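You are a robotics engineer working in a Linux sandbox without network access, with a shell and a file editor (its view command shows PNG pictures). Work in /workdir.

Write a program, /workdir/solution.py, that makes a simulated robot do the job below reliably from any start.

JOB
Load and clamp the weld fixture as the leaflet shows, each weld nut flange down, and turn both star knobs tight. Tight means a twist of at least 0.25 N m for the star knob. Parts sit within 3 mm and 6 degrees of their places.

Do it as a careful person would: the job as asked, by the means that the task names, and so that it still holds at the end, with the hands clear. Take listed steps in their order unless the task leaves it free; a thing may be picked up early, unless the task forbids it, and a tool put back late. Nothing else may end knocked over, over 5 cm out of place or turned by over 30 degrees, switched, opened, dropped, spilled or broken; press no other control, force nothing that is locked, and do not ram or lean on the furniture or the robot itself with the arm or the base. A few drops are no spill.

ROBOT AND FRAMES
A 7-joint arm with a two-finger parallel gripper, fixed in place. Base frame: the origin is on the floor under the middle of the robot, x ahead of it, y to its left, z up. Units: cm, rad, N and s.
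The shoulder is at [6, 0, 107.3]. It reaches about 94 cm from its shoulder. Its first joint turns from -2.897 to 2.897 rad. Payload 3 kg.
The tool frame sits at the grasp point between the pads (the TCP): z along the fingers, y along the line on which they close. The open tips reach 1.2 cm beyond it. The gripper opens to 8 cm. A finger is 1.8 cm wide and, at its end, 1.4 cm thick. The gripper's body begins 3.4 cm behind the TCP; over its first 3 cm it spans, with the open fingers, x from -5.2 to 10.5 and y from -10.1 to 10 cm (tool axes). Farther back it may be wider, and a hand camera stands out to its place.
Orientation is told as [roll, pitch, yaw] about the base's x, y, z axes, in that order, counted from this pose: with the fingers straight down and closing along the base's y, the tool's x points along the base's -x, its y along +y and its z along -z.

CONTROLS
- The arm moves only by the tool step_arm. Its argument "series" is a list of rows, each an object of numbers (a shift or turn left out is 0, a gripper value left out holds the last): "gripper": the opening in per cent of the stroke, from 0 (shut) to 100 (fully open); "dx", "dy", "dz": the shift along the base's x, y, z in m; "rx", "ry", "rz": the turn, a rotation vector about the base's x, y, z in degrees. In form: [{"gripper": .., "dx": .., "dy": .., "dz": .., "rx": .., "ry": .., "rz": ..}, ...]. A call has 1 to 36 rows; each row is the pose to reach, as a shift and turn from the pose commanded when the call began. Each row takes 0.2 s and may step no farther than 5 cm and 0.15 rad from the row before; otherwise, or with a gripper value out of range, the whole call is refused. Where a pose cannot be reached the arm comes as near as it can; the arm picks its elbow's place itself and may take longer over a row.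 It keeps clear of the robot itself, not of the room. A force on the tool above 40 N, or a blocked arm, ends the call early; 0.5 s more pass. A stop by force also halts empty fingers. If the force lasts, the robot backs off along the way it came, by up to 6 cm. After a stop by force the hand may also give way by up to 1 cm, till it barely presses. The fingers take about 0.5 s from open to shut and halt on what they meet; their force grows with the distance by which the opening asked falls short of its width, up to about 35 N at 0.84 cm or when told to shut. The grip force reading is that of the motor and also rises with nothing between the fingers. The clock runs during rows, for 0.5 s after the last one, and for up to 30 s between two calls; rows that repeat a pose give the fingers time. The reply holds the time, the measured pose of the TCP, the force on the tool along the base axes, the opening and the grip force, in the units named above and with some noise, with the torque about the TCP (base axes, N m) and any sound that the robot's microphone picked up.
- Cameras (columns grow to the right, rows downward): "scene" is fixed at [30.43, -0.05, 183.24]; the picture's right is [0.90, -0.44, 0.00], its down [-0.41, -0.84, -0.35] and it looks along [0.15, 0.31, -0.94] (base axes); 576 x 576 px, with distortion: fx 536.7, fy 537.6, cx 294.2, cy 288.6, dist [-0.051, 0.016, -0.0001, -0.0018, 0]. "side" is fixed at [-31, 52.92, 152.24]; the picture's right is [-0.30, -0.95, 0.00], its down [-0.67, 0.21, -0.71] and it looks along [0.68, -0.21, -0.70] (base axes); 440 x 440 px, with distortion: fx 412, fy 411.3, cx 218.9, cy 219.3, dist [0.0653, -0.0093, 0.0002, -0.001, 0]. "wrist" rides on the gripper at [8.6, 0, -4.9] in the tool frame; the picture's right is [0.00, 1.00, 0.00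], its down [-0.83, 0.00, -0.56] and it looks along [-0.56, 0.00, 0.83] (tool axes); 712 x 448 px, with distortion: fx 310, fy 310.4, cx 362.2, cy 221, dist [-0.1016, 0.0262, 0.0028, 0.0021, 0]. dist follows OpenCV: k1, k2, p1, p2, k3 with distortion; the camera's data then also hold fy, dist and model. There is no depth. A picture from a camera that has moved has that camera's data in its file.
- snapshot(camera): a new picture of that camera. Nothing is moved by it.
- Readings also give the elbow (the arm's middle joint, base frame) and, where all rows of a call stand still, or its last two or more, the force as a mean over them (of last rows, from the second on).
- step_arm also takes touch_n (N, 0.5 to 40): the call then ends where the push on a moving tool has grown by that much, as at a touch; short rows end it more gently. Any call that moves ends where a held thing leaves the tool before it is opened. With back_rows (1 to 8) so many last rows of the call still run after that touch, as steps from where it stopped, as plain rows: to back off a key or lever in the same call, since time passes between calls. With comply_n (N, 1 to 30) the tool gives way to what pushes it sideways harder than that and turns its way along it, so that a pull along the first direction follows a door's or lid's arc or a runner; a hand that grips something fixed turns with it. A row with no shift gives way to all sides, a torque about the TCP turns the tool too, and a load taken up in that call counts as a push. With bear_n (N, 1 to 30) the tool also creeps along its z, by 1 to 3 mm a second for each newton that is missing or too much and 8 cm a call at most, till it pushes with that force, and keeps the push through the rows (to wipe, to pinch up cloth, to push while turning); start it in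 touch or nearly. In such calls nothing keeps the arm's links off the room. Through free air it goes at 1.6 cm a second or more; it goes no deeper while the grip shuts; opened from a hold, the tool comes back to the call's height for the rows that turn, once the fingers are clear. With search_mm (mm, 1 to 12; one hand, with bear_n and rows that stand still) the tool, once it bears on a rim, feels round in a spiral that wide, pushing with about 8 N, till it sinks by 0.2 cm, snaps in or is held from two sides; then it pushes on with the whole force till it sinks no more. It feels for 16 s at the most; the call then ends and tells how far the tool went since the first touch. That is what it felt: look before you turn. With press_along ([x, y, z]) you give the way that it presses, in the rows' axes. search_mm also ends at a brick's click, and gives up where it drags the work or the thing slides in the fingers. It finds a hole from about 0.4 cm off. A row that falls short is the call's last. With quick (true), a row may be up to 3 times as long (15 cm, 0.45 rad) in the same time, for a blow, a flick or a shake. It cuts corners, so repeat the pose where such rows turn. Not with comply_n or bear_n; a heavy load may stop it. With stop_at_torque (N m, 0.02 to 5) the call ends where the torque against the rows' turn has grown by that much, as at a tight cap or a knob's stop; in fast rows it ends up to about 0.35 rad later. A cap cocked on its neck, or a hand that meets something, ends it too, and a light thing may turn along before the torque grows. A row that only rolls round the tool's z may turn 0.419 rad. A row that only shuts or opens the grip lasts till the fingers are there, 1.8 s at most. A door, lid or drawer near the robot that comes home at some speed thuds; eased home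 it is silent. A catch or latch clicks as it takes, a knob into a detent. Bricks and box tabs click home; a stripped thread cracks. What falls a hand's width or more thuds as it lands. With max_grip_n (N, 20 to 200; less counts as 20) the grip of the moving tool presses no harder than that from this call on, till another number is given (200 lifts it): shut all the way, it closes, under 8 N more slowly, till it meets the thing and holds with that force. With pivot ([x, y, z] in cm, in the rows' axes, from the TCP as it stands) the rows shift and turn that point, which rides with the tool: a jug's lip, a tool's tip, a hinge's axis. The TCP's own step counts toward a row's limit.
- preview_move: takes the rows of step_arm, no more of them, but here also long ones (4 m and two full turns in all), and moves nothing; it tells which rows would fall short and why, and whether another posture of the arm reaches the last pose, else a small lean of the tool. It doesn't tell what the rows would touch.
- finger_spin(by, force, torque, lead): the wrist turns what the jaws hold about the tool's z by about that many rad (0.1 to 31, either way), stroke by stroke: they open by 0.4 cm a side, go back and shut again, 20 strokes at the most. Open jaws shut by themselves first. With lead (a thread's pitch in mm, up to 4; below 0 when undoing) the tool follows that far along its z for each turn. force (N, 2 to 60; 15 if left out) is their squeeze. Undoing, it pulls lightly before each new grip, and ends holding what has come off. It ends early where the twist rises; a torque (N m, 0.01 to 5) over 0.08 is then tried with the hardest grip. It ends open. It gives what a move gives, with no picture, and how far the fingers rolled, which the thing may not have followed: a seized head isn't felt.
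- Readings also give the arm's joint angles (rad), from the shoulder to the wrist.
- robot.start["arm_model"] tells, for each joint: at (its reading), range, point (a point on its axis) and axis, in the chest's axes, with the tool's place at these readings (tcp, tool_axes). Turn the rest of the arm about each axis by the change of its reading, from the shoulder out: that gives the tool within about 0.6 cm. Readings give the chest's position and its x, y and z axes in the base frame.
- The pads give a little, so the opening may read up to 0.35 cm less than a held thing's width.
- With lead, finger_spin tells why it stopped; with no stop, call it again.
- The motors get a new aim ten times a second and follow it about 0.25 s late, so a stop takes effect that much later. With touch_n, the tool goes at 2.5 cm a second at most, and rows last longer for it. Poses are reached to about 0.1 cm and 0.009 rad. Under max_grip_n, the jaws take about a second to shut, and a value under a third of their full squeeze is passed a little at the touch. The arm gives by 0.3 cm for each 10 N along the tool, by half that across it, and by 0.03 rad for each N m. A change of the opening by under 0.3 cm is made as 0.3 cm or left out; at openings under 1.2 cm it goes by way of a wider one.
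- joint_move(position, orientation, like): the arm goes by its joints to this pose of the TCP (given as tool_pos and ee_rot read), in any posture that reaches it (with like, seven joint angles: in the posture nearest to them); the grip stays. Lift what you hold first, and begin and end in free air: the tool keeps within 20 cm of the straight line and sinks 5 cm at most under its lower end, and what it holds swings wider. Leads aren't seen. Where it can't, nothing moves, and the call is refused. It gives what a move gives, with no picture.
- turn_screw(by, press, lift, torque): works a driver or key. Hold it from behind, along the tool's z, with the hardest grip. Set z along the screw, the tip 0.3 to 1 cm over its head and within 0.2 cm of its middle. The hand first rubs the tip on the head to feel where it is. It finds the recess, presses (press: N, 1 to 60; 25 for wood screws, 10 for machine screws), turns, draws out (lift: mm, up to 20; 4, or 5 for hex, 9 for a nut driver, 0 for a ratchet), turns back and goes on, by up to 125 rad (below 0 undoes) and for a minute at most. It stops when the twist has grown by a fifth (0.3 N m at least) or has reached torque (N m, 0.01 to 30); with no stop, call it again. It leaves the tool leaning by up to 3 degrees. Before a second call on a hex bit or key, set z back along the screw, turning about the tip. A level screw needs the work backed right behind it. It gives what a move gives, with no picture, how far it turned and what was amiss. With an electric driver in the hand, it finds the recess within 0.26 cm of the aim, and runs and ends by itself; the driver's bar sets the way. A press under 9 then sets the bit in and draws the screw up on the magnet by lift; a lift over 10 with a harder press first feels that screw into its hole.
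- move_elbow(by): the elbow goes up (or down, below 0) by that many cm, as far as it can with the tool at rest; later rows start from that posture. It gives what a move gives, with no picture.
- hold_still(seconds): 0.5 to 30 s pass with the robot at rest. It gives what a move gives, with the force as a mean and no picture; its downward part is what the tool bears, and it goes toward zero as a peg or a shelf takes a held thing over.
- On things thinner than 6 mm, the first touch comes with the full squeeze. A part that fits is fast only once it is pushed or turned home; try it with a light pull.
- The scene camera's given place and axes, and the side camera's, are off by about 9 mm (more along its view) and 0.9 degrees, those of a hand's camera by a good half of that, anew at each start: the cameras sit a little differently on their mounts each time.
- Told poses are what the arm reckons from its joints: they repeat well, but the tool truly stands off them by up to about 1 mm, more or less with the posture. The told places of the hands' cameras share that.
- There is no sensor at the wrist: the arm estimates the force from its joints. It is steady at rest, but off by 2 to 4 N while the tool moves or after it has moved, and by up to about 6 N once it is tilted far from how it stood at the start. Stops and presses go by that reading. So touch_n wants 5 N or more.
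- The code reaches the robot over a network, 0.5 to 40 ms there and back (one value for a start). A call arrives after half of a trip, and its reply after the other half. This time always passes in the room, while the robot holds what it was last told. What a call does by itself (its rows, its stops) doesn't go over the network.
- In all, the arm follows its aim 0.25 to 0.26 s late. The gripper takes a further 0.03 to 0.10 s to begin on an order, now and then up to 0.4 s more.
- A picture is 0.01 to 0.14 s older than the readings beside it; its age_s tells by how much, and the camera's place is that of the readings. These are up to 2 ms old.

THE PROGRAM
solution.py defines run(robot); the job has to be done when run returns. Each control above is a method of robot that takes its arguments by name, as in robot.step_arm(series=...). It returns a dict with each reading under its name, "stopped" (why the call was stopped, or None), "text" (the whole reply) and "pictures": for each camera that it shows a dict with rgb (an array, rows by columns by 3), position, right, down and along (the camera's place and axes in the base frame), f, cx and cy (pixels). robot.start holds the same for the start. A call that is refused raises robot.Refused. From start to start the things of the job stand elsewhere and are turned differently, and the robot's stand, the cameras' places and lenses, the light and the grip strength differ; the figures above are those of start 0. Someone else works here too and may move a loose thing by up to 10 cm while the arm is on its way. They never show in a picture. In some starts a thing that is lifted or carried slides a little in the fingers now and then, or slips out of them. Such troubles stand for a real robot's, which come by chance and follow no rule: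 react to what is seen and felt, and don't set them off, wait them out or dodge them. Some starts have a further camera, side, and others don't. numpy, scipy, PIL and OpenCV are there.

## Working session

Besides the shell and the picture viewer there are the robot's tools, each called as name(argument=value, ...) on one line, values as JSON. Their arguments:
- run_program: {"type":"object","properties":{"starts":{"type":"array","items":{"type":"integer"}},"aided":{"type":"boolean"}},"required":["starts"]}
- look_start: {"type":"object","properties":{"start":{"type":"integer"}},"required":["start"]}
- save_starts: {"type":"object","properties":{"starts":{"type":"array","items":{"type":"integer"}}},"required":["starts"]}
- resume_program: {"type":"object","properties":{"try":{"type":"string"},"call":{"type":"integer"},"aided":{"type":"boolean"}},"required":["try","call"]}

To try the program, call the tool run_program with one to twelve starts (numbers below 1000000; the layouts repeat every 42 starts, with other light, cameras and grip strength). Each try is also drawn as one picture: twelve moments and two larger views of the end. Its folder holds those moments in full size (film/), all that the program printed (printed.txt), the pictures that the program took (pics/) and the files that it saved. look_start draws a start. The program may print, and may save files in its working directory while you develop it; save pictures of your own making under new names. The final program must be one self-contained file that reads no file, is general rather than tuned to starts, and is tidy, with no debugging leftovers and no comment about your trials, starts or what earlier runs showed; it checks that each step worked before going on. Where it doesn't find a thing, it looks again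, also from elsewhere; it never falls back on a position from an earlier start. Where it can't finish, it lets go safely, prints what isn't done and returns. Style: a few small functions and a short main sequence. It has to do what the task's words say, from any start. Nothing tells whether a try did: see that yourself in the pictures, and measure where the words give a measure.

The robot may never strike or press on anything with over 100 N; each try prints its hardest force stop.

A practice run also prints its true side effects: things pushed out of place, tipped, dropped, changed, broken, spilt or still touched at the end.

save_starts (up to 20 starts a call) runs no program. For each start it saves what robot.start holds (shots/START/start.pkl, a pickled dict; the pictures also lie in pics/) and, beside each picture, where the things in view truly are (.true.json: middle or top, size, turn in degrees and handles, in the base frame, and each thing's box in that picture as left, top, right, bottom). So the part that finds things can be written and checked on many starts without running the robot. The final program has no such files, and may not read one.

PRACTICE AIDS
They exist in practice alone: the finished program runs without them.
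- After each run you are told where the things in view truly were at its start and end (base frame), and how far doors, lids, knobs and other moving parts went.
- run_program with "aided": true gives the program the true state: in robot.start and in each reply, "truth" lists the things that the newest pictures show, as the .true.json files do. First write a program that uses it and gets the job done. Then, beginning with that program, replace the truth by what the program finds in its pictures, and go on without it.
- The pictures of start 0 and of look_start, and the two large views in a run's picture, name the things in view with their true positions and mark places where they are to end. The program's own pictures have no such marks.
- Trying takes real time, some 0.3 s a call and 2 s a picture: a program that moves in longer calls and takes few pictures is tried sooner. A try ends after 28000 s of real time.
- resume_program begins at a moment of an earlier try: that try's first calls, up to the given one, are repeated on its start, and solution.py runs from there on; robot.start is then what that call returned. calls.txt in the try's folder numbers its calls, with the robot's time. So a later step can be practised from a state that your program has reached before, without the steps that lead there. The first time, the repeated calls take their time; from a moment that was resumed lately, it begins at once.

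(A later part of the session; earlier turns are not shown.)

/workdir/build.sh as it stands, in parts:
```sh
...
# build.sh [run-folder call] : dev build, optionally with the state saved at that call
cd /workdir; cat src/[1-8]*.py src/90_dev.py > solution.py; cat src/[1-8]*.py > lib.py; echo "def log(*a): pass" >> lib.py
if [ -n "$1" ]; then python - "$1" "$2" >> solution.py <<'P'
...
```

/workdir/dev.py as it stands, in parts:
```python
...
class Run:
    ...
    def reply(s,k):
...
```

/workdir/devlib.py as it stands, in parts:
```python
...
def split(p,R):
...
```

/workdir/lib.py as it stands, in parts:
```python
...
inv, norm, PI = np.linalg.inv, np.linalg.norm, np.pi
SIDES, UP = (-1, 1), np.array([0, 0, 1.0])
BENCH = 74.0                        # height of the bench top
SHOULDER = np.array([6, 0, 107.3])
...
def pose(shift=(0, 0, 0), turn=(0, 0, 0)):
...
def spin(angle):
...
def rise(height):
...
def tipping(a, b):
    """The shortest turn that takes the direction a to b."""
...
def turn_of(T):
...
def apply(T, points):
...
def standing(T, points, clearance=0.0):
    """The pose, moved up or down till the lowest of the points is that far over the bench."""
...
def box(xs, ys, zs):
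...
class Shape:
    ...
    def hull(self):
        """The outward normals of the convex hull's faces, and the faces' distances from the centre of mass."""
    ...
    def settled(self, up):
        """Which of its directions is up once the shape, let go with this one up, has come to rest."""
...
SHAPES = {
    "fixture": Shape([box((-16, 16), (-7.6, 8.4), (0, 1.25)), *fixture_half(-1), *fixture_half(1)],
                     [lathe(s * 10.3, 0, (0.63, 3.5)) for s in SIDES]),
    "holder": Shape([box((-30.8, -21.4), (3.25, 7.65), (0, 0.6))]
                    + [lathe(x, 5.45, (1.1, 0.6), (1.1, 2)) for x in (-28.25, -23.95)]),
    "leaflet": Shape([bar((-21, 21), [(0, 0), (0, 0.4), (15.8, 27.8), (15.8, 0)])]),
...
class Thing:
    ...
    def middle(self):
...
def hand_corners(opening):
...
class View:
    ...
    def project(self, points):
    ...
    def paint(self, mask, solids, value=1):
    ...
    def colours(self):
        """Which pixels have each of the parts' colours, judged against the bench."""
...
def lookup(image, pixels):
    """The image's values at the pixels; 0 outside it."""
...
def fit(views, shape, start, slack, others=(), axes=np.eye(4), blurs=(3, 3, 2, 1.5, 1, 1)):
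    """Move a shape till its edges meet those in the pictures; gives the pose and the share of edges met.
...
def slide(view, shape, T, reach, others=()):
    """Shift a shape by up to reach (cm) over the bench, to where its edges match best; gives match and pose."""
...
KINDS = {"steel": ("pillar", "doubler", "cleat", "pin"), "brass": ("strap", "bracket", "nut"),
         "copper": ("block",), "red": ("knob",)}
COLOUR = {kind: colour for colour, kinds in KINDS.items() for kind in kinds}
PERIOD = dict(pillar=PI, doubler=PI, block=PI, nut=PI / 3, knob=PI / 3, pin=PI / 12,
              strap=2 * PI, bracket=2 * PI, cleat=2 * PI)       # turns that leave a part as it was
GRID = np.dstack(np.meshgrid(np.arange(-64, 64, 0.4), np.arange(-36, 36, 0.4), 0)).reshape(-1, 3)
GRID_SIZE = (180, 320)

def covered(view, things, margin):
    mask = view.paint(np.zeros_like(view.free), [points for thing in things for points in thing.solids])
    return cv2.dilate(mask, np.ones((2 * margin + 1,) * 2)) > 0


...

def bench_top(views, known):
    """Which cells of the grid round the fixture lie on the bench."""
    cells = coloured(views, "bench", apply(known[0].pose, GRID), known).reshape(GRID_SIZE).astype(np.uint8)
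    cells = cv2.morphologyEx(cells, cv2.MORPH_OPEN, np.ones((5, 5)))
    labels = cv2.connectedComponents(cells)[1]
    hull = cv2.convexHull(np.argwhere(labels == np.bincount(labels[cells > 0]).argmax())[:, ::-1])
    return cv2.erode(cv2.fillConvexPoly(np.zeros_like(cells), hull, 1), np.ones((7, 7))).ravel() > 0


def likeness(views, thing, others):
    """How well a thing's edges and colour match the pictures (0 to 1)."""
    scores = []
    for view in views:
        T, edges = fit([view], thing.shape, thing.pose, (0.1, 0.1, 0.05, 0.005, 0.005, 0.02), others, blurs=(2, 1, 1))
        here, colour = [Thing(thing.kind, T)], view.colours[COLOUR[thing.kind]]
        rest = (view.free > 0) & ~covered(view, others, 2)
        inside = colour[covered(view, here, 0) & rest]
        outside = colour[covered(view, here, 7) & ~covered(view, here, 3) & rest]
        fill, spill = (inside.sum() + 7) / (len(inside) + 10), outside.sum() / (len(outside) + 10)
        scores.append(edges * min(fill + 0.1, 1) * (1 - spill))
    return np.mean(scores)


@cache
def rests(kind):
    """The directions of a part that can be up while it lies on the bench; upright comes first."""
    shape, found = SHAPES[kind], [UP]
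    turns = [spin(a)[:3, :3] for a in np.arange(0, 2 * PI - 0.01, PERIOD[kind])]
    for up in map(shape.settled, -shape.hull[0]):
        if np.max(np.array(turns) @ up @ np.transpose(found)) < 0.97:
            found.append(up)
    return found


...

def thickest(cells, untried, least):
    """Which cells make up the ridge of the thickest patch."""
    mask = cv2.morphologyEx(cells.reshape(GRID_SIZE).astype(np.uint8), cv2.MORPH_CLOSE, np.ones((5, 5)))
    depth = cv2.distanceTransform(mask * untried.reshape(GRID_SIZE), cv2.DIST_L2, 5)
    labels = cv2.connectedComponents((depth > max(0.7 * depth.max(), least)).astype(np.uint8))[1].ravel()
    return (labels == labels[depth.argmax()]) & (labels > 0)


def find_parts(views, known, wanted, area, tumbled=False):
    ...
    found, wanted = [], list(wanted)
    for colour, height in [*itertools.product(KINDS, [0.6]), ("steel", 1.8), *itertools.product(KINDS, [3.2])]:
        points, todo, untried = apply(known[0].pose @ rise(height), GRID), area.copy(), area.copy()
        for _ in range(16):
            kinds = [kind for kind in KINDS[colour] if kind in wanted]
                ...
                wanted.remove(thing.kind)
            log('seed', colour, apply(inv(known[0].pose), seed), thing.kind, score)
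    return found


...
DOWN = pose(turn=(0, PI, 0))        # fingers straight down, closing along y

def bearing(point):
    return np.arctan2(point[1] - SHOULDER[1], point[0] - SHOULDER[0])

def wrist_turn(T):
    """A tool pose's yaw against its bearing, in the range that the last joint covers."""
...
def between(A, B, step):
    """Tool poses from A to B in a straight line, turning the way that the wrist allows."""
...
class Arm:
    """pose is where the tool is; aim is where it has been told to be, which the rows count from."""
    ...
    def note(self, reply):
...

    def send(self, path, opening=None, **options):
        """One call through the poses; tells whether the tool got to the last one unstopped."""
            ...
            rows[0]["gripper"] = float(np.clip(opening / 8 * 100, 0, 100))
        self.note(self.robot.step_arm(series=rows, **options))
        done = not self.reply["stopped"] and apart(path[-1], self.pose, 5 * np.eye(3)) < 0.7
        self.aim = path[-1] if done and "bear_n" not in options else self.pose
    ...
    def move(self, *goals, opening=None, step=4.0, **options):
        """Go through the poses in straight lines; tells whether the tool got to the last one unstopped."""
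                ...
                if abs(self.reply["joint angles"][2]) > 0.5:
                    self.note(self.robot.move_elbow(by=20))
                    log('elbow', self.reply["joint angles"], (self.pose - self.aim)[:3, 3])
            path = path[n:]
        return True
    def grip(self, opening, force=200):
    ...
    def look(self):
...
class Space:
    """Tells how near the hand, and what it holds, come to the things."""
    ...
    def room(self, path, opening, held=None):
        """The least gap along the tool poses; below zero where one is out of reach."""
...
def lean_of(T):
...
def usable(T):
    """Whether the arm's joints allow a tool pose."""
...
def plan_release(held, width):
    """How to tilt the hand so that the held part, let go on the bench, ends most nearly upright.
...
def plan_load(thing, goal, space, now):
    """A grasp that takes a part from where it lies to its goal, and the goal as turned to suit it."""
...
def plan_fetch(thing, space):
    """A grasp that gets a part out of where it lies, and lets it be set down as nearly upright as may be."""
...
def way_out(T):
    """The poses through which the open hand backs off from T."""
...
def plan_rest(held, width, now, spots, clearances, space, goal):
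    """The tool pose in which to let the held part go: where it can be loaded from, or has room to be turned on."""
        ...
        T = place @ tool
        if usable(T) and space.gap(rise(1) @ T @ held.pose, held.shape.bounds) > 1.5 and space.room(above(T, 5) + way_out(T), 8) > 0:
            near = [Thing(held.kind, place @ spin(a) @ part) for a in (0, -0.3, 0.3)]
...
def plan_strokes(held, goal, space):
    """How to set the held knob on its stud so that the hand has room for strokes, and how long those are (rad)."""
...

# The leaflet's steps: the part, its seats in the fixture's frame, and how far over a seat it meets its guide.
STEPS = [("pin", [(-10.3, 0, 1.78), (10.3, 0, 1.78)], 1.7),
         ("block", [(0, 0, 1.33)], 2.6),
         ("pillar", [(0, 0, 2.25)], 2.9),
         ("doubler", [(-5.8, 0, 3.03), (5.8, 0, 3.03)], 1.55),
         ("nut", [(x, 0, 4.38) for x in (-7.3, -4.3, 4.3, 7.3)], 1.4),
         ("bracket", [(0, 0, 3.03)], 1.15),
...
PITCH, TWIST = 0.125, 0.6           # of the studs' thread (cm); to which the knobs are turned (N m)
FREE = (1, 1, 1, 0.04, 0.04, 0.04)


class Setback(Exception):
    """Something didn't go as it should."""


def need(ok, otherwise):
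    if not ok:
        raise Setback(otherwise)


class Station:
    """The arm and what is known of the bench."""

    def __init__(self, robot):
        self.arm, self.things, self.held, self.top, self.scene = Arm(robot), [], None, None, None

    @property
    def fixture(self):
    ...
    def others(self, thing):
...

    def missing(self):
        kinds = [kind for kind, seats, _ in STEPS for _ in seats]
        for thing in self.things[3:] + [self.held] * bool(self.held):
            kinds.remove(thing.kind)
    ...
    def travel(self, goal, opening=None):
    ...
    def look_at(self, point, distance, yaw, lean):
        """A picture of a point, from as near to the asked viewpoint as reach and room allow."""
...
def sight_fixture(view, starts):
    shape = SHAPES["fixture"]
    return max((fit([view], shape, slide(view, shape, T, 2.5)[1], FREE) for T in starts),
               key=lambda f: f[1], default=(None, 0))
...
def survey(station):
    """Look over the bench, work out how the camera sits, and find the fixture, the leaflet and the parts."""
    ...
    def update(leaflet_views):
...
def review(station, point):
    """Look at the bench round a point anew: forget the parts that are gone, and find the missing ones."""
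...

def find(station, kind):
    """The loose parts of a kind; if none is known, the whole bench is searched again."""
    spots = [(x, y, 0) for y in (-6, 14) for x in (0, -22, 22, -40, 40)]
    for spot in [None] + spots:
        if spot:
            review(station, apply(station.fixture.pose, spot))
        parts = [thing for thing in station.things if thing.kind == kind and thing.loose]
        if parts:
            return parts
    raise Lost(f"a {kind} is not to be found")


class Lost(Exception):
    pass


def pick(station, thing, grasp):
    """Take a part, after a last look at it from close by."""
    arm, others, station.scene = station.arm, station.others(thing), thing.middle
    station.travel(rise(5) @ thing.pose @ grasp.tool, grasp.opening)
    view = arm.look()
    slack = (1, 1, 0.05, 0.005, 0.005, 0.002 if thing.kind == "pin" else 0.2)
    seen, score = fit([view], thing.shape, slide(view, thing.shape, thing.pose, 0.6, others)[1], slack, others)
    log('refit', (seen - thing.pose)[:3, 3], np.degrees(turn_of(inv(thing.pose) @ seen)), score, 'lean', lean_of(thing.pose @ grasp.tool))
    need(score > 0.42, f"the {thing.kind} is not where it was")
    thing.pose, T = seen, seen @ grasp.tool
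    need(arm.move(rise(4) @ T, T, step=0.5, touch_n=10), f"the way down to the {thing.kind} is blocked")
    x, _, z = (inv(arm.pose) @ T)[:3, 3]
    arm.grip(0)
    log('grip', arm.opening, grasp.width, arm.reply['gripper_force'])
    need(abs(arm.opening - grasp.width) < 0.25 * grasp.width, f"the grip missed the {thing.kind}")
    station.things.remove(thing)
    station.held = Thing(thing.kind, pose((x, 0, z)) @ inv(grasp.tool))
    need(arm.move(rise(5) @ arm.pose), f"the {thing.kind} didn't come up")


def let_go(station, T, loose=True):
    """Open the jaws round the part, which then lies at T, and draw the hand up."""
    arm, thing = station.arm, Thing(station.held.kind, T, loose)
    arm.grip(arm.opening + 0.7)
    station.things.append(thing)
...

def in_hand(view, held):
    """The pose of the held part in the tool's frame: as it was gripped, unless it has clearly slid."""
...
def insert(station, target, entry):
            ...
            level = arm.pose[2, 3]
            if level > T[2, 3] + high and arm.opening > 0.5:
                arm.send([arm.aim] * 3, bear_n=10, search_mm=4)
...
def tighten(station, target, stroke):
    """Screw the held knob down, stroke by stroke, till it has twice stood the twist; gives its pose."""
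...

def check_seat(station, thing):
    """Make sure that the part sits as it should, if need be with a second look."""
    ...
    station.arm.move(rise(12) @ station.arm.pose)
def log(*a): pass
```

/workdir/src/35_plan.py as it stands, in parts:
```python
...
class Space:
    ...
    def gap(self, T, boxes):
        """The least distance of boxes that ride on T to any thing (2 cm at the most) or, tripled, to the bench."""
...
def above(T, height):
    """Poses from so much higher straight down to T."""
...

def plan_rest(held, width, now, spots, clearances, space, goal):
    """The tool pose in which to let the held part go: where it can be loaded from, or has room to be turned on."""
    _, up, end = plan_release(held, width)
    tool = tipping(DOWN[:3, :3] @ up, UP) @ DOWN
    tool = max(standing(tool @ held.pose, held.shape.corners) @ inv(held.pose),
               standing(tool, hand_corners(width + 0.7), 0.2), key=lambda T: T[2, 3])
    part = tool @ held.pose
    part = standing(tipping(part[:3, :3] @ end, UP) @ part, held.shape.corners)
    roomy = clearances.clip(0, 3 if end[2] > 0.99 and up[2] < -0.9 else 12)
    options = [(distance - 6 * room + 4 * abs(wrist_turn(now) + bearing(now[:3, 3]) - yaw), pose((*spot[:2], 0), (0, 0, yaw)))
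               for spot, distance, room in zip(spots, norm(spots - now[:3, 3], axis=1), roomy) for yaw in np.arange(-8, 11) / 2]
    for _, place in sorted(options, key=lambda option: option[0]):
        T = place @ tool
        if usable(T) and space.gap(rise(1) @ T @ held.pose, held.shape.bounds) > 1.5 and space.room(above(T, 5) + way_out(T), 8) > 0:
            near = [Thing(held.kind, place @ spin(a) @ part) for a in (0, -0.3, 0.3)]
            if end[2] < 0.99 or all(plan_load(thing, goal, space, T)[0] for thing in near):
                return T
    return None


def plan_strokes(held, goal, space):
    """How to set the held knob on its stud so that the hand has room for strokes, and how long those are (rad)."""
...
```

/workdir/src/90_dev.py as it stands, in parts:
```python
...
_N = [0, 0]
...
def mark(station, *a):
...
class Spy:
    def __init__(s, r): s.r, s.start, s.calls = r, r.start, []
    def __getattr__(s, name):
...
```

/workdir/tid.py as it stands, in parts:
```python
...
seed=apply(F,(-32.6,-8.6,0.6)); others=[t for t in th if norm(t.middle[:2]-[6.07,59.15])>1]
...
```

```bash
cd /workdir; python - <<'P'
p='src/25_find.py'; s=open(p).read()
a=s.index('def covered'); b=s.index('def bench_top')
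s=s[:a]+'''def covered(view, solids, margin):
    return cv2.dilate(view.paint(np.zeros_like(view.free), solids), np.ones((2 * margin + 1,) * 2)) > 0


def confusing(things, colour, level):
    """The things' solids that could hide a part at this level, or be taken for one of this colour."""
    return [points for thing in things for k, points in enumerate(thing.solids) if points[:, 2].max() > level
            or COLOUR.get(thing.kind, "steel") == colour and (thing.kind, k) != ("fixture", 0)]


def coloured(views, colour, points, known):
    """Which of the points, all on one level, have the colour where no known thing accounts for it."""
    hits = seen = 0
    for view in views:
        rest = (view.free > 0) & ~covered(view, confusing(known, colour, points[:, 2].max(initial=0) - 0.1), 3)
        pixels = view.project(points)
        hits, seen = hits + lookup(view.colours[colour] & rest, pixels), seen + lookup(rest, pixels)
    return (hits > 0.7 * seen) & (hits >= min(2, len(views)))


'''+s[b:]
s=s.replace('''        here, colour = [Thing(thing.kind, T)], view.colours[COLOUR[thing.kind]]
        rest = (view.free > 0) & ~covered(view, others, 2)
''','''        here, colour = Thing(thing.kind, T).solids, view.colours[COLOUR[thing.kind]]
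        rest = (view.free > 0) & ~covered(view, confusing(others, COLOUR[thing.kind], thing.middle[2]), 2)
''')
a=s.index('@cache\ndef rests'); b=s.index('def thickest')
s=s[:a]+'''@cache
def attitudes(kind):
    """Directions of a part that may be up: upright, then those of its other rests, then slanted ones."""
    shape, found = SHAPES[kind], [UP]
    turns = np.array([spin(a)[:3, :3] for a in np.arange(0, 2 * PI - 0.01, PERIOD[kind])])
    slanted = [(spin(k * PI / 4) @ pose(turn=(a, 0, 0)))[:3, 2] for a in (0.45, 1, PI / 2, 2.15, 2.7) for k in range(8)]
    for up in [*shape.settled(-shape.hull[0]), *slanted]:
        if np.max(turns @ up @ np.transpose(found)) < 0.96:
            found.append(up)
    return found


def placings(kind, up, seed, yaw):
    """Poses of a part with one of its directions up and its middle at the seed, turned every way."""
    shape = SHAPES[kind]
    for turn in np.arange(0, PERIOD[kind] if up[2] > 0.99 else 2 * PI, PI if kind == "pillar" else PI / 8):
        for shift in (-9, 0, 9) if kind == "pillar" else (0,):
            T = pose(seed) @ spin(yaw + turn) @ pose((shift, 0, 0)) @ tipping(up, UP) @ pose(-shape.middle)
            yield max(T, standing(T, shape.corners), key=lambda T: T[2, 3])


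def along_sight(views, shape, T, others):
    """The pose, moved along the first picture's line of sight to where the other pictures agree best."""
    sight, floor = views[0].camera[:3, 3] - apply(T, shape.middle), (standing(T, shape.corners) - T)[2, 3]
    poses = [pose(sight / sight[2] * height) @ T for height in np.arange(max(floor, -2.4), 2.5, 0.3)]
    return max(poses, key=lambda T: sum(slide(view, shape, T, 0.15, others)[0] for view in views[1:]))


def identify(views, kind, seed, yaw, others, tumbled):
    """The pose in which a part of this kind explains the pictures round the seed best, with its score."""
    shape, starts, found = SHAPES[kind], [], []
    ups = attitudes(kind) if tumbled or kind == "pin" else [UP]
    slack = (1, 1, 0.4, 0.2, 0.2, 0.3) if len(ups) > 1 else (1, 1, 0.05, 0.005, 0.005, 0.3)
    for up in ups:
        poses = placings(kind, up, seed if tumbled else (*seed[:2], BENCH), yaw)
        best = sorted((slide(views[0], shape, T, 1.2 + shape.radius / 4, others) for T in poses), key=lambda s: -s[0])
        starts += [(match + (up is UP), T) for match, T in best[:5 if up is UP else 2]]
    for _, start in sorted(starts, key=lambda s: -s[0])[:24]:
        start = along_sight(views, shape, start, others) if tumbled else start
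        thing = Thing(kind, fit(views, shape, start, slack, others, blurs=(3, 2, 1.5, 1))[0])
        found.append((likeness(views, thing, others) + 0.03 * thing.pose[2, 2], thing))
    return max(found, key=lambda f: f[0])


'''+s[b:]
s=s.replace('''    for colour, height in [*itertools.product(KINDS, [0.6]), ("steel", 1.8), *itertools.product(KINDS, [3.2])]:
''','''    for height, colour in itertools.product((0.6, 1.8, 3.2, 4.8) if tumbled else (0.6, 1.8, 3.2), KINDS):
''')
s=s.replace("thing.kind, score)","thing.kind, score, thing.middle, np.degrees(np.arccos(thing.pose[2, 2])))")
open(p,'w').write(s)

p='src/30_arm.py'; s=open(p).read()
s=s.replace('''def bearing(point):''','''class Setback(Exception):
    """A step didn't go as it should."""


class Stuck(Exception):
    """The job can't be taken any further."""


def need(ok, otherwise):
    if not ok:
        raise Setback(otherwise)


def bearing(point):''')
s=s.replace('''        self.note(self.robot.step_arm(series=rows, **options))
''','''        self.call(self.robot.step_arm, series=rows, **options)
''')
s=s.replace('''                    self.note(self.robot.move_elbow(by=20))
                    log('elbow', self.reply["joint angles"], (self.pose - self.aim)[:3, 3])
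''','''                    self.call(self.robot.move_elbow, by=20)
''')
s=s.replace('''    def send(self''','''    def call(self, control, **arguments):
        try:
            self.note(control(**arguments))
        except self.robot.Refused as refusal:
            raise Setback(f"a move was refused ({refusal})") from None

    def send(self''')
open(p,'w').write(s)

p='src/40_job.py'; s=open(p).read()
a=s.index('class Setback'); b=s.index('class Station')
s=s[:a]+s[b:]
a=s.index('def find(station'); b=s.index('def in_hand')
s=s[:a]+'''def find(station, kind):
    """The loose parts of a kind. While one is missing, the bench is searched again, nearest spots first."""
    spots = apply(station.fixture.pose, box((0, -20, 20, -40, 40), (-6, 12), [0]))
    for spot in sorted(spots, key=lambda spot: norm(spot - station.scene)):
        if kind in station.missing():
            review(station, spot)
    parts = [thing for thing in station.things if thing.kind == kind and thing.loose]
    if not parts:
        raise Stuck(f"a {kind} is not to be found")
    return [thing for thing in parts if station.on_plate(thing.middle)] or parts


def pick(station, thing, grasp):
    """Take a part, after a last look at it from close by."""
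    arm, station.scene = station.arm, thing.middle
    station.travel(rise(5) @ thing.pose @ grasp.tool, grasp.opening)
    station.things.remove(thing)
    view = arm.look()
    slack = (1, 1, 0.05, 0.005, 0.005, 0.002 if thing.kind == "pin" and thing.pose[2, 2] > 0.8 else 0.2)
    start = slide(view, thing.shape, thing.pose, 0.6, station.things)[1]
    seen, score = fit([view], thing.shape, start, slack, station.things)
    log('refit', (seen - thing.pose)[:3, 3], np.degrees(turn_of(inv(thing.pose) @ seen)), score, 'lean', lean_of(thing.pose @ grasp.tool))
    need(score > 0.42, f"the {thing.kind} is not where it was")
    T = seen @ grasp.tool
    need(arm.move(rise(4) @ T, T, step=0.5, touch_n=10), f"the way down to the {thing.kind} is blocked")
    x, _, z = (inv(arm.pose) @ T)[:3, 3]
    arm.grip(0)
    log('grip', arm.opening, grasp.width, arm.reply['gripper_force'])
    need(arm.opening > EMPTY, f"the grip missed the {thing.kind}")
    station.held = Thing(thing.kind, pose((x, 0, z)) @ grasp.held)
    need(arm.move(rise(5) @ arm.pose), f"the {thing.kind} didn't come up")


def let_go(station):
    """Open the jaws round the part and draw the hand back."""
    arm = station.arm
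    station.scene = apply(arm.pose, station.held.middle)
    arm.grip(arm.opening + 0.7)
    station.held = None
    arm.move(*way_out(arm.pose))


def set_down(station, goal):
    """Put the held part on a free spot of the bench, as upright as may be, and see how it came to lie."""
    arm, cells = station.arm, apply(station.fixture.pose, GRID)
    taken = np.vstack([cells[~station.top]] + [apply(thing.pose, thing.shape.skin) for thing in station.things])
    spots = cells.reshape(*GRID_SIZE, 3)[::4, ::4].reshape(-1, 3)
    clearances = KDTree(taken[:, :2]).query(spots[:, :2])[0]
    good = (clearances > 3) & (abs(norm((spots - SHOULDER)[:, :2], axis=1) - 54) < 14)
    T = plan_rest(station.held, arm.opening, arm.pose, spots[good], clearances[good], Space(station.things), goal)
    need(T is not None, "there is no free spot on the bench")
    station.travel(rise(3) @ T)
    arm.move(T, step=0.3, touch_n=6)
    log('set down', (inv(station.fixture.pose) @ T)[:3, 3], T[2, :3], wrist_turn(T), (arm.pose - T)[:3, 3], (arm.reply['stopped'] or '')[:50])
    let_go(station)
    review(station, station.scene)


'''+s[b:]
a=s.index('def check_seat')
s=s[:a]+'''def sits(kind, T, goal):
    """Whether a part at T is in its place."""
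    off, period = inv(goal) @ T, PERIOD[kind]
    yaw = (np.arctan2(off[1, 0], off[0, 0]) + period / 2) % period - period / 2
    return norm(off[:3, 3]) < 0.27 and off[2, 2] > np.cos(0.09) and (abs(yaw) < 0.09 or kind in ("pin", "knob"))


def check_seat(station, thing):
    """Make sure that a part that has been let go sits as it should, if need be with a second look."""
    views, slack = [station.arm.look()], (0.2, 0.2, 0.05, 0.03, 0.03, 0.1)
    starts = [thing.pose @ spin(a) for a in ((0, -0.35, 0.35) if PERIOD[thing.kind] < 2 else (0,))]
    for turn in (0.8, -0.8, None):
        T, score = max((fit(views, thing.shape, T, slack, station.things) for T in starts), key=lambda f: f[1])
        log('check', (inv(thing.pose) @ T)[:3, 3], np.degrees(turn_of(inv(thing.pose) @ T)), score)
        if score > 0.5 and sits(thing.kind, T, thing.pose):
            return station.things.append(thing)
        if turn:
            views.append(station.look_at(thing.middle, 20, bearing(thing.middle) + turn, -0.2))
    raise Setback(f"the {thing.kind} doesn't sit in its place")


def seat(station, thing, grasp, target, entry):
    """Take a part, put it in its place and make sure that it sits there."""
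    pick(station, thing, grasp)
    need(abs(station.arm.opening - grasp.width) < 0.25, f"the {thing.kind} is not held square")
    if thing.kind == "knob":
        target, stroke = plan_strokes(station.held, target, Space(station.things))
    insert(station, target, entry)
    if thing.kind == "knob":
        target = tighten(station, target, stroke)
    let_go(station)
    check_seat(station, Thing(thing.kind, target, loose=False))


def advance(station, kind, goal, entry):
    """Bring a part to its place, or else to where it can be taken for that."""
    parts = sorted(find(station, kind), key=lambda thing: norm(thing.middle - goal[:3, 3]))
    if sits(kind, parts[0].pose, goal):
        parts[0].loose = False
        return
    for thing in parts:
        grasp, target = plan_load(thing, goal, Space(station.others(thing)), station.arm.pose)
        if grasp:
            return seat(station, thing, grasp, target, entry)
    for thing in parts:
        grasp = plan_fetch(thing, Space(station.others(thing)))
        if grasp:
            log('fetch', thing.kind, (inv(station.fixture.pose) @ thing.pose)[:3, 3], thing.pose[2, 2], grasp.cost, (thing.pose @ grasp.tool)[2, :3])
            pick(station, thing, grasp)
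            return set_down(station, goal)
    station.things.remove(parts[0])
    station.scene = parts[0].middle
    raise Setback(f"the {kind} is out of the hand's reach")


def recover(station, goal):
    """After a setback: put down what is still held, and see how things lie."""
    arm = station.arm
    if station.held:
        arm.grip(0)
        station.scene = np.r_[arm.pose[:2, 3], BENCH]
        if arm.opening < EMPTY:
            station.held = None
    arm.move(rise(max(0, BENCH + 11 - arm.pose[2, 3])) @ arm.pose)
    if station.held:
        set_down(station, goal)
    else:
        review(station, station.scene)


def load(station, kind, place, entry):
    """Fill one place of the fixture, setting things right after each setback."""
    goal, upset = station.fixture.pose @ pose(place), False
    for _ in range(16):
        try:
            if upset:
                recover(station, goal)
            upset = False
            advance(station, kind, goal, entry)
        except Setback as setback:
            print(f"{kind}: {setback}")
            log('SETBACK', setback, station.arm.reply['t'], (inv(station.fixture.pose) @ station.arm.pose)[:3, 3], station.arm.opening, station.arm.reply['stopped'])
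            upset = True
        if station.filled(kind, place):
            return
    raise Stuck(f"a {kind} could not be loaded")


def withdraw(station):
    """Lower what is still held till it touches, let it go, and lift the hand clear."""
    arm = station.arm
    if station.held:
        arm.move(standing(arm.pose, hand_corners(arm.opening), 0.2), step=0.3, touch_n=6)
        let_go(station)
    arm.move(rise(max(0, BENCH + 24 - arm.pose[2, 3])) @ arm.pose)


def run(robot):
    station = Station(robot)
    try:
        survey(station)
        for kind, places, entry in STEPS:
            for place in places:
                if station.filled(kind, place): continue
                mark(station, kind, place)
                load(station, kind, place, entry)
        print("The fixture is loaded and both knobs are tight.")
    except (Setback, Stuck) as trouble:
        left = [kind for kind, places, _ in STEPS for place in places if not station.filled(kind, place)]
        print(f"Stopped, because {trouble}. Not done: {', '.join(left)}.")
    withdraw(station)
'''
s=s.replace('''        self.arm, self.things, self.held, self.top, self.scene = Arm(robot), [], None, None, None
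''','''        self.arm = Arm(robot)
        self.things = []            # the fixture, the pins' holder, the leaflet, then the parts
        self.held = None            # the part in the hand, with its pose in the tool's frame
        self.top = None             # which cells of the grid lie on the bench
        self.scene = SHOULDER       # where a part was last handled
''')
s=s.replace('''    def missing(self):
        kinds = [kind for kind, seats, _ in STEPS for _ in seats]
''','''    def on_plate(self, point):
        return np.all(abs(apply(inv(self.fixture.pose), point)[:2]) < (16, 8))

    def filled(self, kind, place):
        return any(thing.kind == kind and not thing.loose and norm(thing.pose[:3, 3] - apply(self.fixture.pose, place)) < 1
                   for thing in self.things)

    def missing(self):
        kinds = [kind for kind, places, _ in STEPS for _ in places]
''')
s=s.replace("FREE = (1, 1, 1, 0.04, 0.04, 0.04)\n","EMPTY = 0.1                         # shut jaws that read less than this hold nothing\n")
s=s.replace("[1], FREE) for T in starts)","[1], (1, 1, 1, 0.04, 0.04, 0.04)) for T in starts)")
s=s.replace("arm.opening > 0.5","arm.opening > EMPTY")
s=s.replace("# The leaflet's steps: the part, its seats in the fixture's frame, and how far over a seat it meets its guide.","# The leaflet's steps: the part, its places in the fixture's frame, and how far over them it meets its guide.")
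open(p,'w').write(s)

s=open('src/90_dev.py').read()
s+='''
DROPS = {}      # kind -> list of (fraction of the way to the seat, lean, roll, height), or 'random'
_insert = insert
def insert(station, target, entry):
    todo = DROPS.get(station.held.kind)
    if todo:
        arm = station.arm
        spec = todo.pop(0)
        if spec is not None:
            rng = np.random.default_rng(int(arm.reply['t'] * 10) + DROPS.get('seed', 0))
            f, tilt = spec
            for _ in range(50):
                hover = rise(BENCH + 8.2 - target[2, 3]) @ target @ inv(station.held.pose)
                way = between(arm.pose, hover, 0.3)
                T = way[int(rng.uniform(*f) * (len(way) - 1))]
                T = pose((*rng.normal(0, 0.4, 2), 0)) @ rise(hover[2, 3] - T[2, 3]) @ T @ pose(turn=(rng.normal(0, tilt / 3), rng.uniform(-0.5, 1) * tilt, 0))
                if usable(T) and Space(station.things).room([T], 8, station.held) > 0.8: break
            station.travel(T)
            arm.send([T, T], 8)
            log('note dropped on purpose', station.held.kind, (inv(station.fixture.pose) @ T)[:3, 3])
            raise Setback('dropped on purpose')
    return _insert(station, target, entry)
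'''
open('src/90_dev.py','w').write(s)
P
sed -i 's/^def log(\*a): pass//' build.sh; ./build.sh; python - <<'P'
from lib import *
for k in PERIOD: print(k,len(attitudes(k)),end='; ')
P
cat tid.py | head -30; cat tfind.py | head -30
```

```text
pillar 22; doubler 22; block 22; nut 11; knob 12; pin 7; strap 42; bracket 41; cleat 41; from lib import *
from dev import *
import lib
R=Run('014_start3'); views=[R.view(k) for k in (33,34,35)]; S=R.state(33); th=S['things']; F=th[0].pose
seed=apply(F,(-32.6,-8.6,0.6)); others=[t for t in th if norm(t.middle[:2]-[6.07,59.15])>1]
sc,t=identify(views,'nut',seed,0.3,others,True); print(sc,t.pose[2,2],t.middle)
sc2,t2=identify(views,'nut',seed,0.3,others,False); print(sc2,t2.pose[2,2],t2.middle)
cv2.imwrite('v/k.png',tile([crop(v,[(x.shape,x.pose)],seed,6,40,30) for x in (t,t2) for v in views],3))
import sys,time,os,pickle
import lib as S,numpy as np,cv2,data,dev
from lib import *
CAL=pickle.load(open('cal2.pkl','rb'))
ALL=['pin']*2+['block','pillar','bracket']+['doubler','cleat','strap','knob','nut','nut']*2
for s in map(int,sys.argv[1:]) if sys.argv[1:] else data.STARTS:
    d=data.load(s); m,F=CAL[s]; V=[S.View(o['pictures']['wrist'],m,op) for tag,o,op in d['log']]
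    t0=time.time(); fx=Thing('fixture',F); lf=find_leaflet(V,fx); t1=time.time()
    Fi=inv(F)
    K=[fx,Thing('holder',F),lf]; area=bench_top(V,K); found=find_parts(V,K,ALL,area)
    tp=data.true_poses(S,s); out=[]
    for t in found:
        sc=t.score
        c=[(norm(apply(T,t.shape.middle)-t.middle),i) for i,(k,T,_) in enumerate(tp) if k==t.kind]
        if (not c or min(c)[0]>1) and t.kind=='knob': continue
        if not c or min(c)[0]>1: out.append(f'EXTRA {t.kind} {sc:.2f} {apply(Fi,t.middle).round(1)}'); continue
        e,i=min(c); k,T,tt=tp.pop(i); yaw=np.arctan2((inv(T)@t.pose)[1,0],(inv(T)@t.pose)[0,0])
        yaw=(yaw+PERIOD[k]/2)%PERIOD[k]-PERIOD[k]/2; tilt=np.degrees(np.arccos(t.pose[2,2]))
        out.append(f'{k[:3]} {sc*100:.0f}'+(f'/{t.second*100:.0f}' if t.second>.33 else '')+(f' e{e:.2f}' if e>.3 else '')+(f' YAW{np.degrees(yaw):.0f}' if abs(yaw)>.08 and k!='pin' else '')+(f' tilt{tilt:.0f}' if tilt>4 else ''))
    print(s,f'{time.time()-t1:.0f}s',len(found),'|'.join(out),'MISSING' if tp else '',*[(k,apply(Fi,T[:3,3]).round(1)) for k,T,_ in tp])
```

```bash
cd /workdir; sed -i 's/def __init__(s, r): s.r, s.start, s.calls = r, r.start, \[\]/def __init__(s, r): s.r, s.start, s.calls, s.Refused = r, r.start, [], r.Refused/' src/90_dev.py
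cat > build.sh <<'E'
#!/bin/sh
# build.sh [run-folder call [last-kind [drops]]] : dev build, optionally with the state saved at that call
cd /workdir; cat src/[1-8]*.py src/90_dev.py > solution.py; cat src/[1-8]*.py > lib.py; echo "def log(*a): pass" >> lib.py
if [ -n "$1" ] && [ "$1" != - ]; then python - "$1" "$2" >> solution.py <<'P'
import sys
print(f'''
_S = pickle.loads({open(f"runs/{sys.argv[1]}/state_{sys.argv[2]}.pkl","rb").read()!r})
_N[0] = {sys.argv[2]}
def survey(station):
    station.arm.mount = _S['mount']; station.things = [Thing(*t) for t in _S['things']]
    station.top = np.unpackbits(_S['top']).astype(bool)
''')
P
fi
[ -n "$3" ] && echo "LAST = '$3'" >> solution.py
[ -n "$4" ] && echo "DROPS.update($4)" >> solution.py
python -c "import solution"
E
cat >> src/90_dev.py <<'P'
LAST = 'knob'
_load = load
def load(station, kind, *a):
    order = [s[0] for s in STEPS]
    if order.index(kind) > order.index(LAST): raise Stuck('end of test')
    return _load(station, kind, *a)
P
./build.sh 015_start7 169 nut
```

```text
(no output)
```

resume_program(try="015_start7", call=169, aided=true)

```text
start 7: the program ran to its end; ended at 362 s after 27 calls; force stops 0; side effects: none; picture: runs/018_start7/film.png
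truly, at the start (base frame, cm): backing block middle [62.7, 24.0, 76.0], turned -37.0 degrees; hinge pillar middle [49.6, 7.7, 74.9], turned -107.0 degrees; door stay bracket middle [77.6, 8.3, 75.9], turned 12.0 degrees; pilot pin middle [47.1, 25.8, 76.5], turned -51.0 degrees; hinge doubler middle [77.2, 39.2, 74.7], turned 55.0 degrees; angle cleat middle [65.1, -14.8, 75.2], turned 87.0 degrees; clamp strap middle [56.7, -21.2, 74.6], turned -131.0 degrees; pilot pin middle [58.2, 31.8, 76.5], turned -164.0 degrees; hinge doubler middle [54.8, 50.4, 74.7], turned -86.0 degrees; angle cleat middle [81.9, -29.3, 75.2], turned 44.0 degrees; clamp strap middle [67.8, -26.2, 74.6], turned -65.0 degrees; weld nut middle [60.9, 41.4, 74.5], turned 150.0 degrees; weld nut middle [66.9, 51.6, 74.5], turned -101.0 degrees; weld nut middle [79.9, 16.7, 74.5], turned 73.0 degrees; weld nut middle [69.0, 37.9, 74.5], turned 49.0 degrees; star knob middle [72.9, -33.8, 75.0], turned 30.0 degrees
truly, at the end (base frame, cm): backing block middle [66.5, 5.0, 77.4], turned -90.0 degrees; hinge pillar middle [66.4, 5.1, 77.2], turned -90.0 degrees; door stay bracket middle [77.6, 8.3, 75.9], turned 12.0 degrees; pilot pin middle [66.5, -5.3, 78.3], turned -79.0 degrees; hinge doubler middle [66.5, -0.7, 77.8], turned 90.0 degrees; angle cleat middle [65.1, -14.8, 75.2], turned 87.0 degrees; clamp strap middle [56.7, -21.2, 74.6], turned -131.0 degrees; pilot pin middle [66.5, 15.3, 78.3], turned 167.0 degrees; hinge doubler middle [66.5, 10.9, 77.8], turned -90.0 degrees; angle cleat middle [81.9, -29.3, 75.2], turned 44.0 degrees; clamp strap middle [67.8, -26.2, 74.6], turned -65.0 degrees; weld nut middle [66.4, 12.3, 79.0], turned 90.0 degrees; weld nut middle [66.9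, 51.6, 74.5], turned -101.0 degrees; weld nut middle [66.4, 9.3, 79.0], turned 150.0 degrees; weld nut middle [66.1, 36.6, 74.5], turned -146.0 degrees; star knob middle [72.9, -33.8, 75.0], turned 30.0 degrees
nut: there is no free spot on the bench
nut: there is no free spot on the bench
nut: there is no free spot on the bench
nut: there is no free spot on the bench
nut: there is no free spot on the bench
nut: there is no free spot on the bench
nut: there is no free spot on the bench
nut: there is no free spot on the bench
nut: there is no free spot on the bench
nut: there is no free spot on the bench
nut: there is no free spot on the bench
nut: there is no free spot on the bench
nut: there is no free spot on the bench
nut: there is no free spot on the bench
nut: there is no free spot on the bench
nut: there is no free spot on the bench
Stopped, because a nut could not be loaded. Not done: nut, nut, bracket, cleat, cleat, strap, strap, knob, knob.
```

```bash
cd /workdir; cut -c1-170 runs/018_start7/log.txt | head -40
```

```text
169/0 ===== nut [4.30 0.00 4.38] t 308.10 q [-0.14 0.52 0.30 1.99 -0.24 0.67 -1.26]
169/0 fetch nut [-31.60 -0.50 0.99] -1.00 0.48 [-0.32 0.00 -0.95]
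171/1 refit [0.07 -0.08 -0.01] [-0.02 -0.05 5.75] 0.55 lean 0.32
173/1 grip 2.04 2.17 29.80
174/1 SETBACK there is no free spot on the bench 320.90 [-31.90 -0.63 6.63] 2.04 None
176/1 SETBACK there is no free spot on the bench 323.60 [-31.90 -0.62 11.01] 2.04 None
178/1 SETBACK there is no free spot on the bench 326.10 [-31.92 -0.61 11.02] 2.04 None
179/1 SETBACK there is no free spot on the bench 327.80 [-31.92 -0.61 11.02] 2.04 None
180/1 SETBACK there is no free spot on the bench 329.60 [-31.92 -0.61 11.02] 2.04 None
181/1 SETBACK there is no free spot on the bench 331.30 [-31.92 -0.61 11.02] 2.04 None
182/1 SETBACK there is no free spot on the bench 333.20 [-31.92 -0.61 11.02] 2.04 None
183/1 SETBACK there is no free spot on the bench 335.00 [-31.92 -0.61 11.02] 2.04 None
184/1 SETBACK there is no free spot on the bench 336.80 [-31.92 -0.61 11.02] 2.04 None
185/1 SETBACK there is no free spot on the bench 338.60 [-31.92 -0.61 11.02] 2.04 None
186/1 SETBACK there is no free spot on the bench 340.40 [-31.92 -0.61 11.02] 2.04 None
188/1 SETBACK there is no free spot on the bench 342.90 [-31.92 -0.61 11.02] 2.04 None
189/1 SETBACK there is no free spot on the bench 344.70 [-31.92 -0.61 11.02] 2.04 None
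190/1 SETBACK there is no free spot on the bench 346.50 [-31.92 -0.61 11.02] 2.04 None
191/1 SETBACK there is no free spot on the bench 348.20 [-31.92 -0.61 11.02] 2.04 None
192/1 SETBACK there is no free spot on the bench 350.10 [-31.92 -0.61 11.02] 2.04 None
```

```bash
cd /workdir; sed -i 's/space.room(above(T, 5) + way_out(T), 8) > 0:/space.room(above(T, 5) + way_out(T), width + 0.7) > 0.55:/' src/35_plan.py; ./build.sh; cat > trest.py <<'P'
from lib import *
import pickle,time
S=pickle.load(open('runs/015_start7/state_169.pkl','rb')); th=[Thing(*t) for t in S['things']]; top=np.unpackbits(S['top']).astype(bool)
nut=[t for t in th if t.kind=='nut' and t.pose[2,2]<0][0]; th.remove(nut); sp=Space(th)
g=plan_fetch(nut,sp); held=Thing('nut',g.held); print(plan_release(held,2.04))
cells=apply(th[0].pose,GRID); taken=np.vstack([cells[~top]]+[apply(t.pose,t.shape.skin) for t in th])
spots = cells.reshape(*GRID_SIZE, 3)[::4, ::4].reshape(-1, 3); cl=KDTree(taken[:, :2]).query(spots[:, :2])[0]
good=(cl>3)&(abs(norm((spots - SHOULDER)[:, :2], axis=1) - 54) < 14); print(good.sum(),cl[good].max())
t0=time.time(); print(plan_rest(held,2.04,rise(5)@nut.pose@g.tool,spots[good],cl[good],sp,th[0].pose),time.time()-t0)
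P
python trest.py
```

```text
(np.float64(5.849392407326045), array([ 0.78332691,  0.        , -0.62160997]), array([ 0.8332, -0.4811, -0.2726]))
491 14.341635192682999
None 1.0466952323913574
```

```bash
cd /workdir; python - <<'P'
p='src/35_plan.py'; s=open(p).read()
a=s.index('def plan_rest'); b=s.index('def plan_strokes')
s=s[:a]+'''def plan_rest(held, width, now, spots, clearances, space, goal):
    """The tool pose in which to let the held part go: where it can be loaded from, or has room to be turned on."""
    _, up, end = plan_release(held, width)
    shape, tool = held.shape, tipping(DOWN[:3, :3] @ up, UP) @ DOWN
    tool = standing(tool, np.vstack([apply(held.pose, shape.corners), hand_corners(width + 0.7) - 0.2 * up]))
    over = standing(tool @ held.pose, box(*shape.bounds[0].T), 0.6)
    rest = standing(tipping(over[:3, :3] @ end, UP) @ over, shape.corners)
    costs = norm(spots - now[:3, 3], axis=1) - 6 * clearances.clip(0, 3 if rest[2, 2] > 0.99 and over[2, 2] > 0.95 else 12)
    yaw_now = wrist_turn(now) + bearing(now[:3, 3])
    for _, x, y, yaw in sorted((cost + 4 * abs(yaw - yaw_now), *spot[:2], yaw)
                               for cost, spot in zip(costs, spots) for yaw in np.arange(-8, 11) / 2):
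        place = pose((x, y, 0), (0, 0, yaw))
        T = place @ tool
        if usable(T) and space.gap(place @ over, shape.bounds) > 1.5 and space.room(above(T, 5) + way_out(T), width + 0.7) > 0.55:
            near = [Thing(held.kind, place @ spin(a) @ rest) for a in (0, -0.3, 0.3)]
            if end[2] < 0.99 or all(plan_load(thing, goal, space, T)[0] for thing in near):
                return T
    return None


'''+s[b:]
open(p,'w').write(s)
P
./build.sh 015_start7 169 nut; python trest.py
```

```text
(np.float64(5.849392407326045), array([ 0.78332691,  0.        , -0.62160997]), array([ 0.8332, -0.4811, -0.2726]))
491 14.341635192682999
[[-5.45514069e-01  4.79425539e-01 -6.87434036e-01  5.77108721e+01]
 [ 2.98015693e-01  8.77582562e-01  3.75546926e-01  3.68947056e+01]
 [ 7.83326910e-01  1.00000000e-09 -6.21609968e-01  7.58170551e+01]
 [ 0.00000000e+00  0.00000000e+00  0.00000000e+00  1.00000000e+00]] 0.020889759063720703
```

resume_program(try="015_start7", call=169, aided=true)

```text
start 7: the program ran to its end; ended at 454 s after 72 calls; force stops 0; side effects: none; picture: runs/019_start7/film.png
truly, at the start (base frame, cm): backing block middle [62.7, 24.0, 76.0], turned -37.0 degrees; hinge pillar middle [49.6, 7.7, 74.9], turned -107.0 degrees; door stay bracket middle [77.6, 8.3, 75.9], turned 12.0 degrees; pilot pin middle [47.1, 25.8, 76.5], turned -51.0 degrees; hinge doubler middle [77.2, 39.2, 74.7], turned 55.0 degrees; angle cleat middle [65.1, -14.8, 75.2], turned 87.0 degrees; clamp strap middle [56.7, -21.2, 74.6], turned -131.0 degrees; pilot pin middle [58.2, 31.8, 76.5], turned -164.0 degrees; hinge doubler middle [54.8, 50.4, 74.7], turned -86.0 degrees; angle cleat middle [81.9, -29.3, 75.2], turned 44.0 degrees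; clamp strap middle [67.8, -26.2, 74.6], turned -65.0 degrees; weld nut middle [60.9, 41.4, 74.5], turned 150.0 degrees; weld nut middle [66.9, 51.6, 74.5], turned -101.0 degrees; weld nut middle [79.9, 16.7, 74.5], turned 73.0 degrees; weld nut middle [69.0, 37.9, 74.5], turned 49.0 degrees; star knob middle [72.9, -33.8, 75.0], turned 30.0 degrees
truly, at the end (base frame, cm): backing block middle [66.5, 5.0, 77.4], turned -90.0 degrees; hinge pillar middle [66.4, 5.1, 77.2], turned -90.0 degrees; door stay bracket middle [77.6, 8.3, 75.9], turned 12.0 degrees; pilot pin middle [66.5, -5.3, 78.3], turned -79.0 degrees; hinge doubler middle [66.5, -0.7, 77.8], turned 90.0 degrees; angle cleat middle [65.1, -14.8, 75.2], turned 87.0 degrees; clamp strap middle [56.7, -21.2, 74.6], turned -131.0 degrees; pilot pin middle [66.5, 15.3, 78.3], turned 167.0 degrees; hinge doubler middle [66.5, 10.9, 77.8], turned -90.0 degrees; angle cleat middle [81.9, -29.3, 75.2], turned 44.0 degrees; clamp strap middle [67.8, -26.2, 74.6], turned -65.0 degrees; weld nut middle [66.4, 12.3, 79.0], turned 90.0 degrees; weld nut middle [66.4, -2.3, 79.0], turned -90.0 degrees; weld nut middle [66.4, 9.3, 79.0], turned 150.0 degrees; weld nut middle [66.5, 0.7, 79.0], turned 30.0 degrees; star knob middle [72.9, -33.8, 75.0], turned 30.0 degrees
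Stopped, because end of test. Not done: bracket, cleat, cleat, strap, strap, knob, knob.
```

```bash
cd /workdir; cut -c1-170 runs/019_start7/log.txt | head -40
```

```text
169/0 ===== nut [4.30 0.00 4.38] t 308.10 q [-0.14 0.52 0.30 1.99 -0.24 0.67 -1.26]
169/0 fetch nut [-31.60 -0.50 0.99] -1.00 0.48 [-0.32 0.00 -0.95]
171/1 refit [0.01 0.00 -0.00] [-0.04 -0.08 8.43] 0.54 lean 0.32
173/1 grip 2.07 2.17 29.80
176/1 set down [-32.00 -8.80 1.80] [0.78 0.00 -0.62] -1.62 [0.03 0.05 0.08] stopped in row 11: the force on the tool changed b
185/4 seed brass [-32.40 -9.60 0.60] nut 0.76 [57.15 37.59 74.83] 104.50
185/4 review [57.22 37.74 75.05] missing []
185/4 fetch nut [-32.28 -9.11 0.95] -0.25 0.37 [-0.27 -0.02 -0.96]
188/5 refit [0.07 -0.17 0.01] [0.19 0.06 -0.09] 0.63 lean 0.28
190/5 grip 2.07 2.17 29.10
194/5 set down [-33.60 -8.80 1.77] [0.78 0.00 -0.62] 2.14 [0.03 0.01 0.12] 
203/8 seed brass [-33.28 -8.16 0.60] nut 0.88 [58.40 38.13 74.50] 1.19
203/8 review [58.24 38.32 75.17] missing []
205/9 refit [-0.01 0.01 0.00] [0.05 0.02 -0.98] 0.87 lean 0.02
207/9 grip 1.65 1.72 30.50
210/10 inhand [0.01 -0.01 0.01] 0.92 [0.00 -0.01 0.02] -0.27 0.93 [0.00 0.00 0.97]
210/10 fixture [-0.00 0.01 -0.02] room 0.30
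211/10 insert [-0.02 0.05 0.03] 1.65 stopped in row 18: the force on the tool changed by as much as was ask
214/11 check [0.09 0.04 -0.00] [-0.29 -0.43 0.38] 0.86
214/11 ===== nut [7.30 0.00 4.38] t 405.90 q [-0.02 0.48 0.04 2.01 -0.04 0.65 -1.53]
214/11 fetch nut [-46.56 0.38 -0.00] 1.00 0.28 [-0.03 -0.00 -1.00]
216/12 refit [0.04 0.08 -0.00] [-0.00 0.02 0.43] 0.75 lean 0.03
218/12 grip 1.86 1.98 29.70
221/12 set down [-38.40 -8.80 1.66] [0.00 0.00 -1.00] -0.70 [-0.04 0.01 -0.02] 
229/15 seed brass [-38.32 -9.04 0.60] nut 0.88 [57.48 43.25 74.47] 1.49
229/15 review [57.48 43.30 74.51] missing []
231/16 refit [0.03 0.02 0.01] [-0.04 0.01 -0.65] 0.88 lean 0.03
233/16 grip 1.65 1.72 29.80
236/17 inhand [0.01 -0.00 0.01] 0.82 [-0.01 -0.00 0.01] -1.19 0.85 [0.05 0.00 0.93]
236/17 fixture [0.01 -0.02 -0.03] room 0.27
237/17 insert [0.02 -0.00 0.02] 1.65 stopped in row 18: the force on the tool changed by as much as was ask
240/18 check [0.07 -0.02 -0.00] [-0.97 -0.07 0.01] 0.89
240/18 ===== bracket [0.00 0.00 3.03] t 452.60 q [-0.02 0.49 -0.02 2.01 0.02 0.64 -1.62]
```

```bash
cd /workdir; ./build.sh - 0 knob "{k:[((0,0.25),1.0)] for k in PERIOD if k!='pillar'}"; cat > rep.py <<'E'
"""rep.py RUN... : the unusual lines of the logs, with the truth at reviews"""
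import sys,glob,re,pickle,numpy as np
NAME=dict(pin='pilot pin',block='backing block',pillar='hinge pillar',doubler='hinge doubler',nut='weld nut',bracket='door stay bracket',cleat='angle cleat',strap='clamp strap',knob='star knob')
num=lambda s:[float(x) for x in re.findall(r'-?\d+\.\d+',s)]
for r in sys.argv[1:] if __name__=="__main__" else []:
  for d in sorted(glob.glob(f'runs/{r}_*' if '_' not in r else f'runs/{r}')):
    L=open(d+'/log.txt').read().splitlines(); print('##',d,L[-1].split()[0],open(d+'/printed.txt').read().strip().splitlines()[-1][:70]); head=None; began=False; last=''
    try: calls={c[0]:c for c in pickle.load(open(d+'/calls.pkl','rb'))}
    except Exception: calls={}
    def truth(n,kind):
        c=[calls[i][3]['truth'] for i in range(n,0,-1) if i in calls and 'truth' in calls[i][3]][:1]
        return [t for t in (c[0] if c else []) if t['name']==NAME[kind]]
    for l in L:
        if not re.match(r'\d+/\d+ ',l): continue
        w=l.split(); k=w[1]; v=num(l); n=int(l.split('/')[0]); out=None
        if k=='=====': head=w[0]+' '+w[2]; kind=w[2]; began=True; continue
        if k=='SETBACK' and 'purpose' not in l: out='! '+re.split(r' \d',l.split('SETBACK ')[1])[0]+f' @{v[1]:.0f},{v[2]:.0f},{v[3]:.0f}'
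        if k=='note': out='note '+' '.join(w[2:])[-40:]
        if k=='gone': out='gone '+w[2]
        if k=='fetch': out=f'fetch up{v[3]:.1f} c{v[4]:.1f}' if v[3]<.99 or v[4]>1.3 or v[2]>.3 else None
        if k=='mount' and 'missing []' not in l: out=l.split('missing')[1]
        if k=='seed' and began:
            kk=l.split('] ')[1].split()[0]; ts=truth(n,kk); t=min(ts,key=lambda t:np.linalg.norm(np.array(t['centre'])-v[4:7])) if ts else None
            e=np.linalg.norm(np.array(t['centre'])-v[4:7]) if t else -1
            if v[3]<.45: out=f'(no {v[3]:.2f})'
            elif v[3]<.6 or v[7]>6 or v[2]>1 or e>.35 or (t and abs(t['tilt']-v[7])>6): out=f'saw {kk} {v[3]:.2f} @{v[0]:.0f},{v[1]:.0f},{v[6]-74:.1f} t{v[7]:.0f}'+(f' WRONG e{e:.2f} t{t["tilt"]}' if t and (e>.35 or abs(t['tilt']-v[7])>7) else '')
        if k=='review' and 'missing []' not in l:
            out='MISSING'+l.split('missing')[1]
            if began: out+=' '.join(f" true{t['centre']} t{t['tilt']}" for t in truth(n,kind) if np.hypot(t['centre'][0]-v[0],t['centre'][1]-v[1])<8)
        if k=='refit' and (v[6]<0.5 or np.hypot(*v[:2])>0.35): out=f'refit {np.hypot(*v[:2]):.1f} s{v[6]}'
        if k=='inhand' and (v[8]>v[3]+0.17 or v[3]<0.5): out=f'inhand {v[3]} slid {v[4:9]}'
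        if k=='check' and (v[6]<0.55 or np.linalg.norm(v[:3])>0.24): out='check '+' '.join(w[2:])
        if k=='grip' and abs(v[0]-v[1])>0.25: out=f'grip {v[0]}/{v[1]}'
        if k=='stroke' and w[2] not in('0','17','18','19','20'): out='stroke '+' '.join(w[2:4])
        if out and out!=last:
            if head: print('\n '+head+':',end=''); head=None
            print(' ['+w[0].split('/')[1]+']'+out,end=';'); last=out
    print()
E
```

```text
(no output)
```

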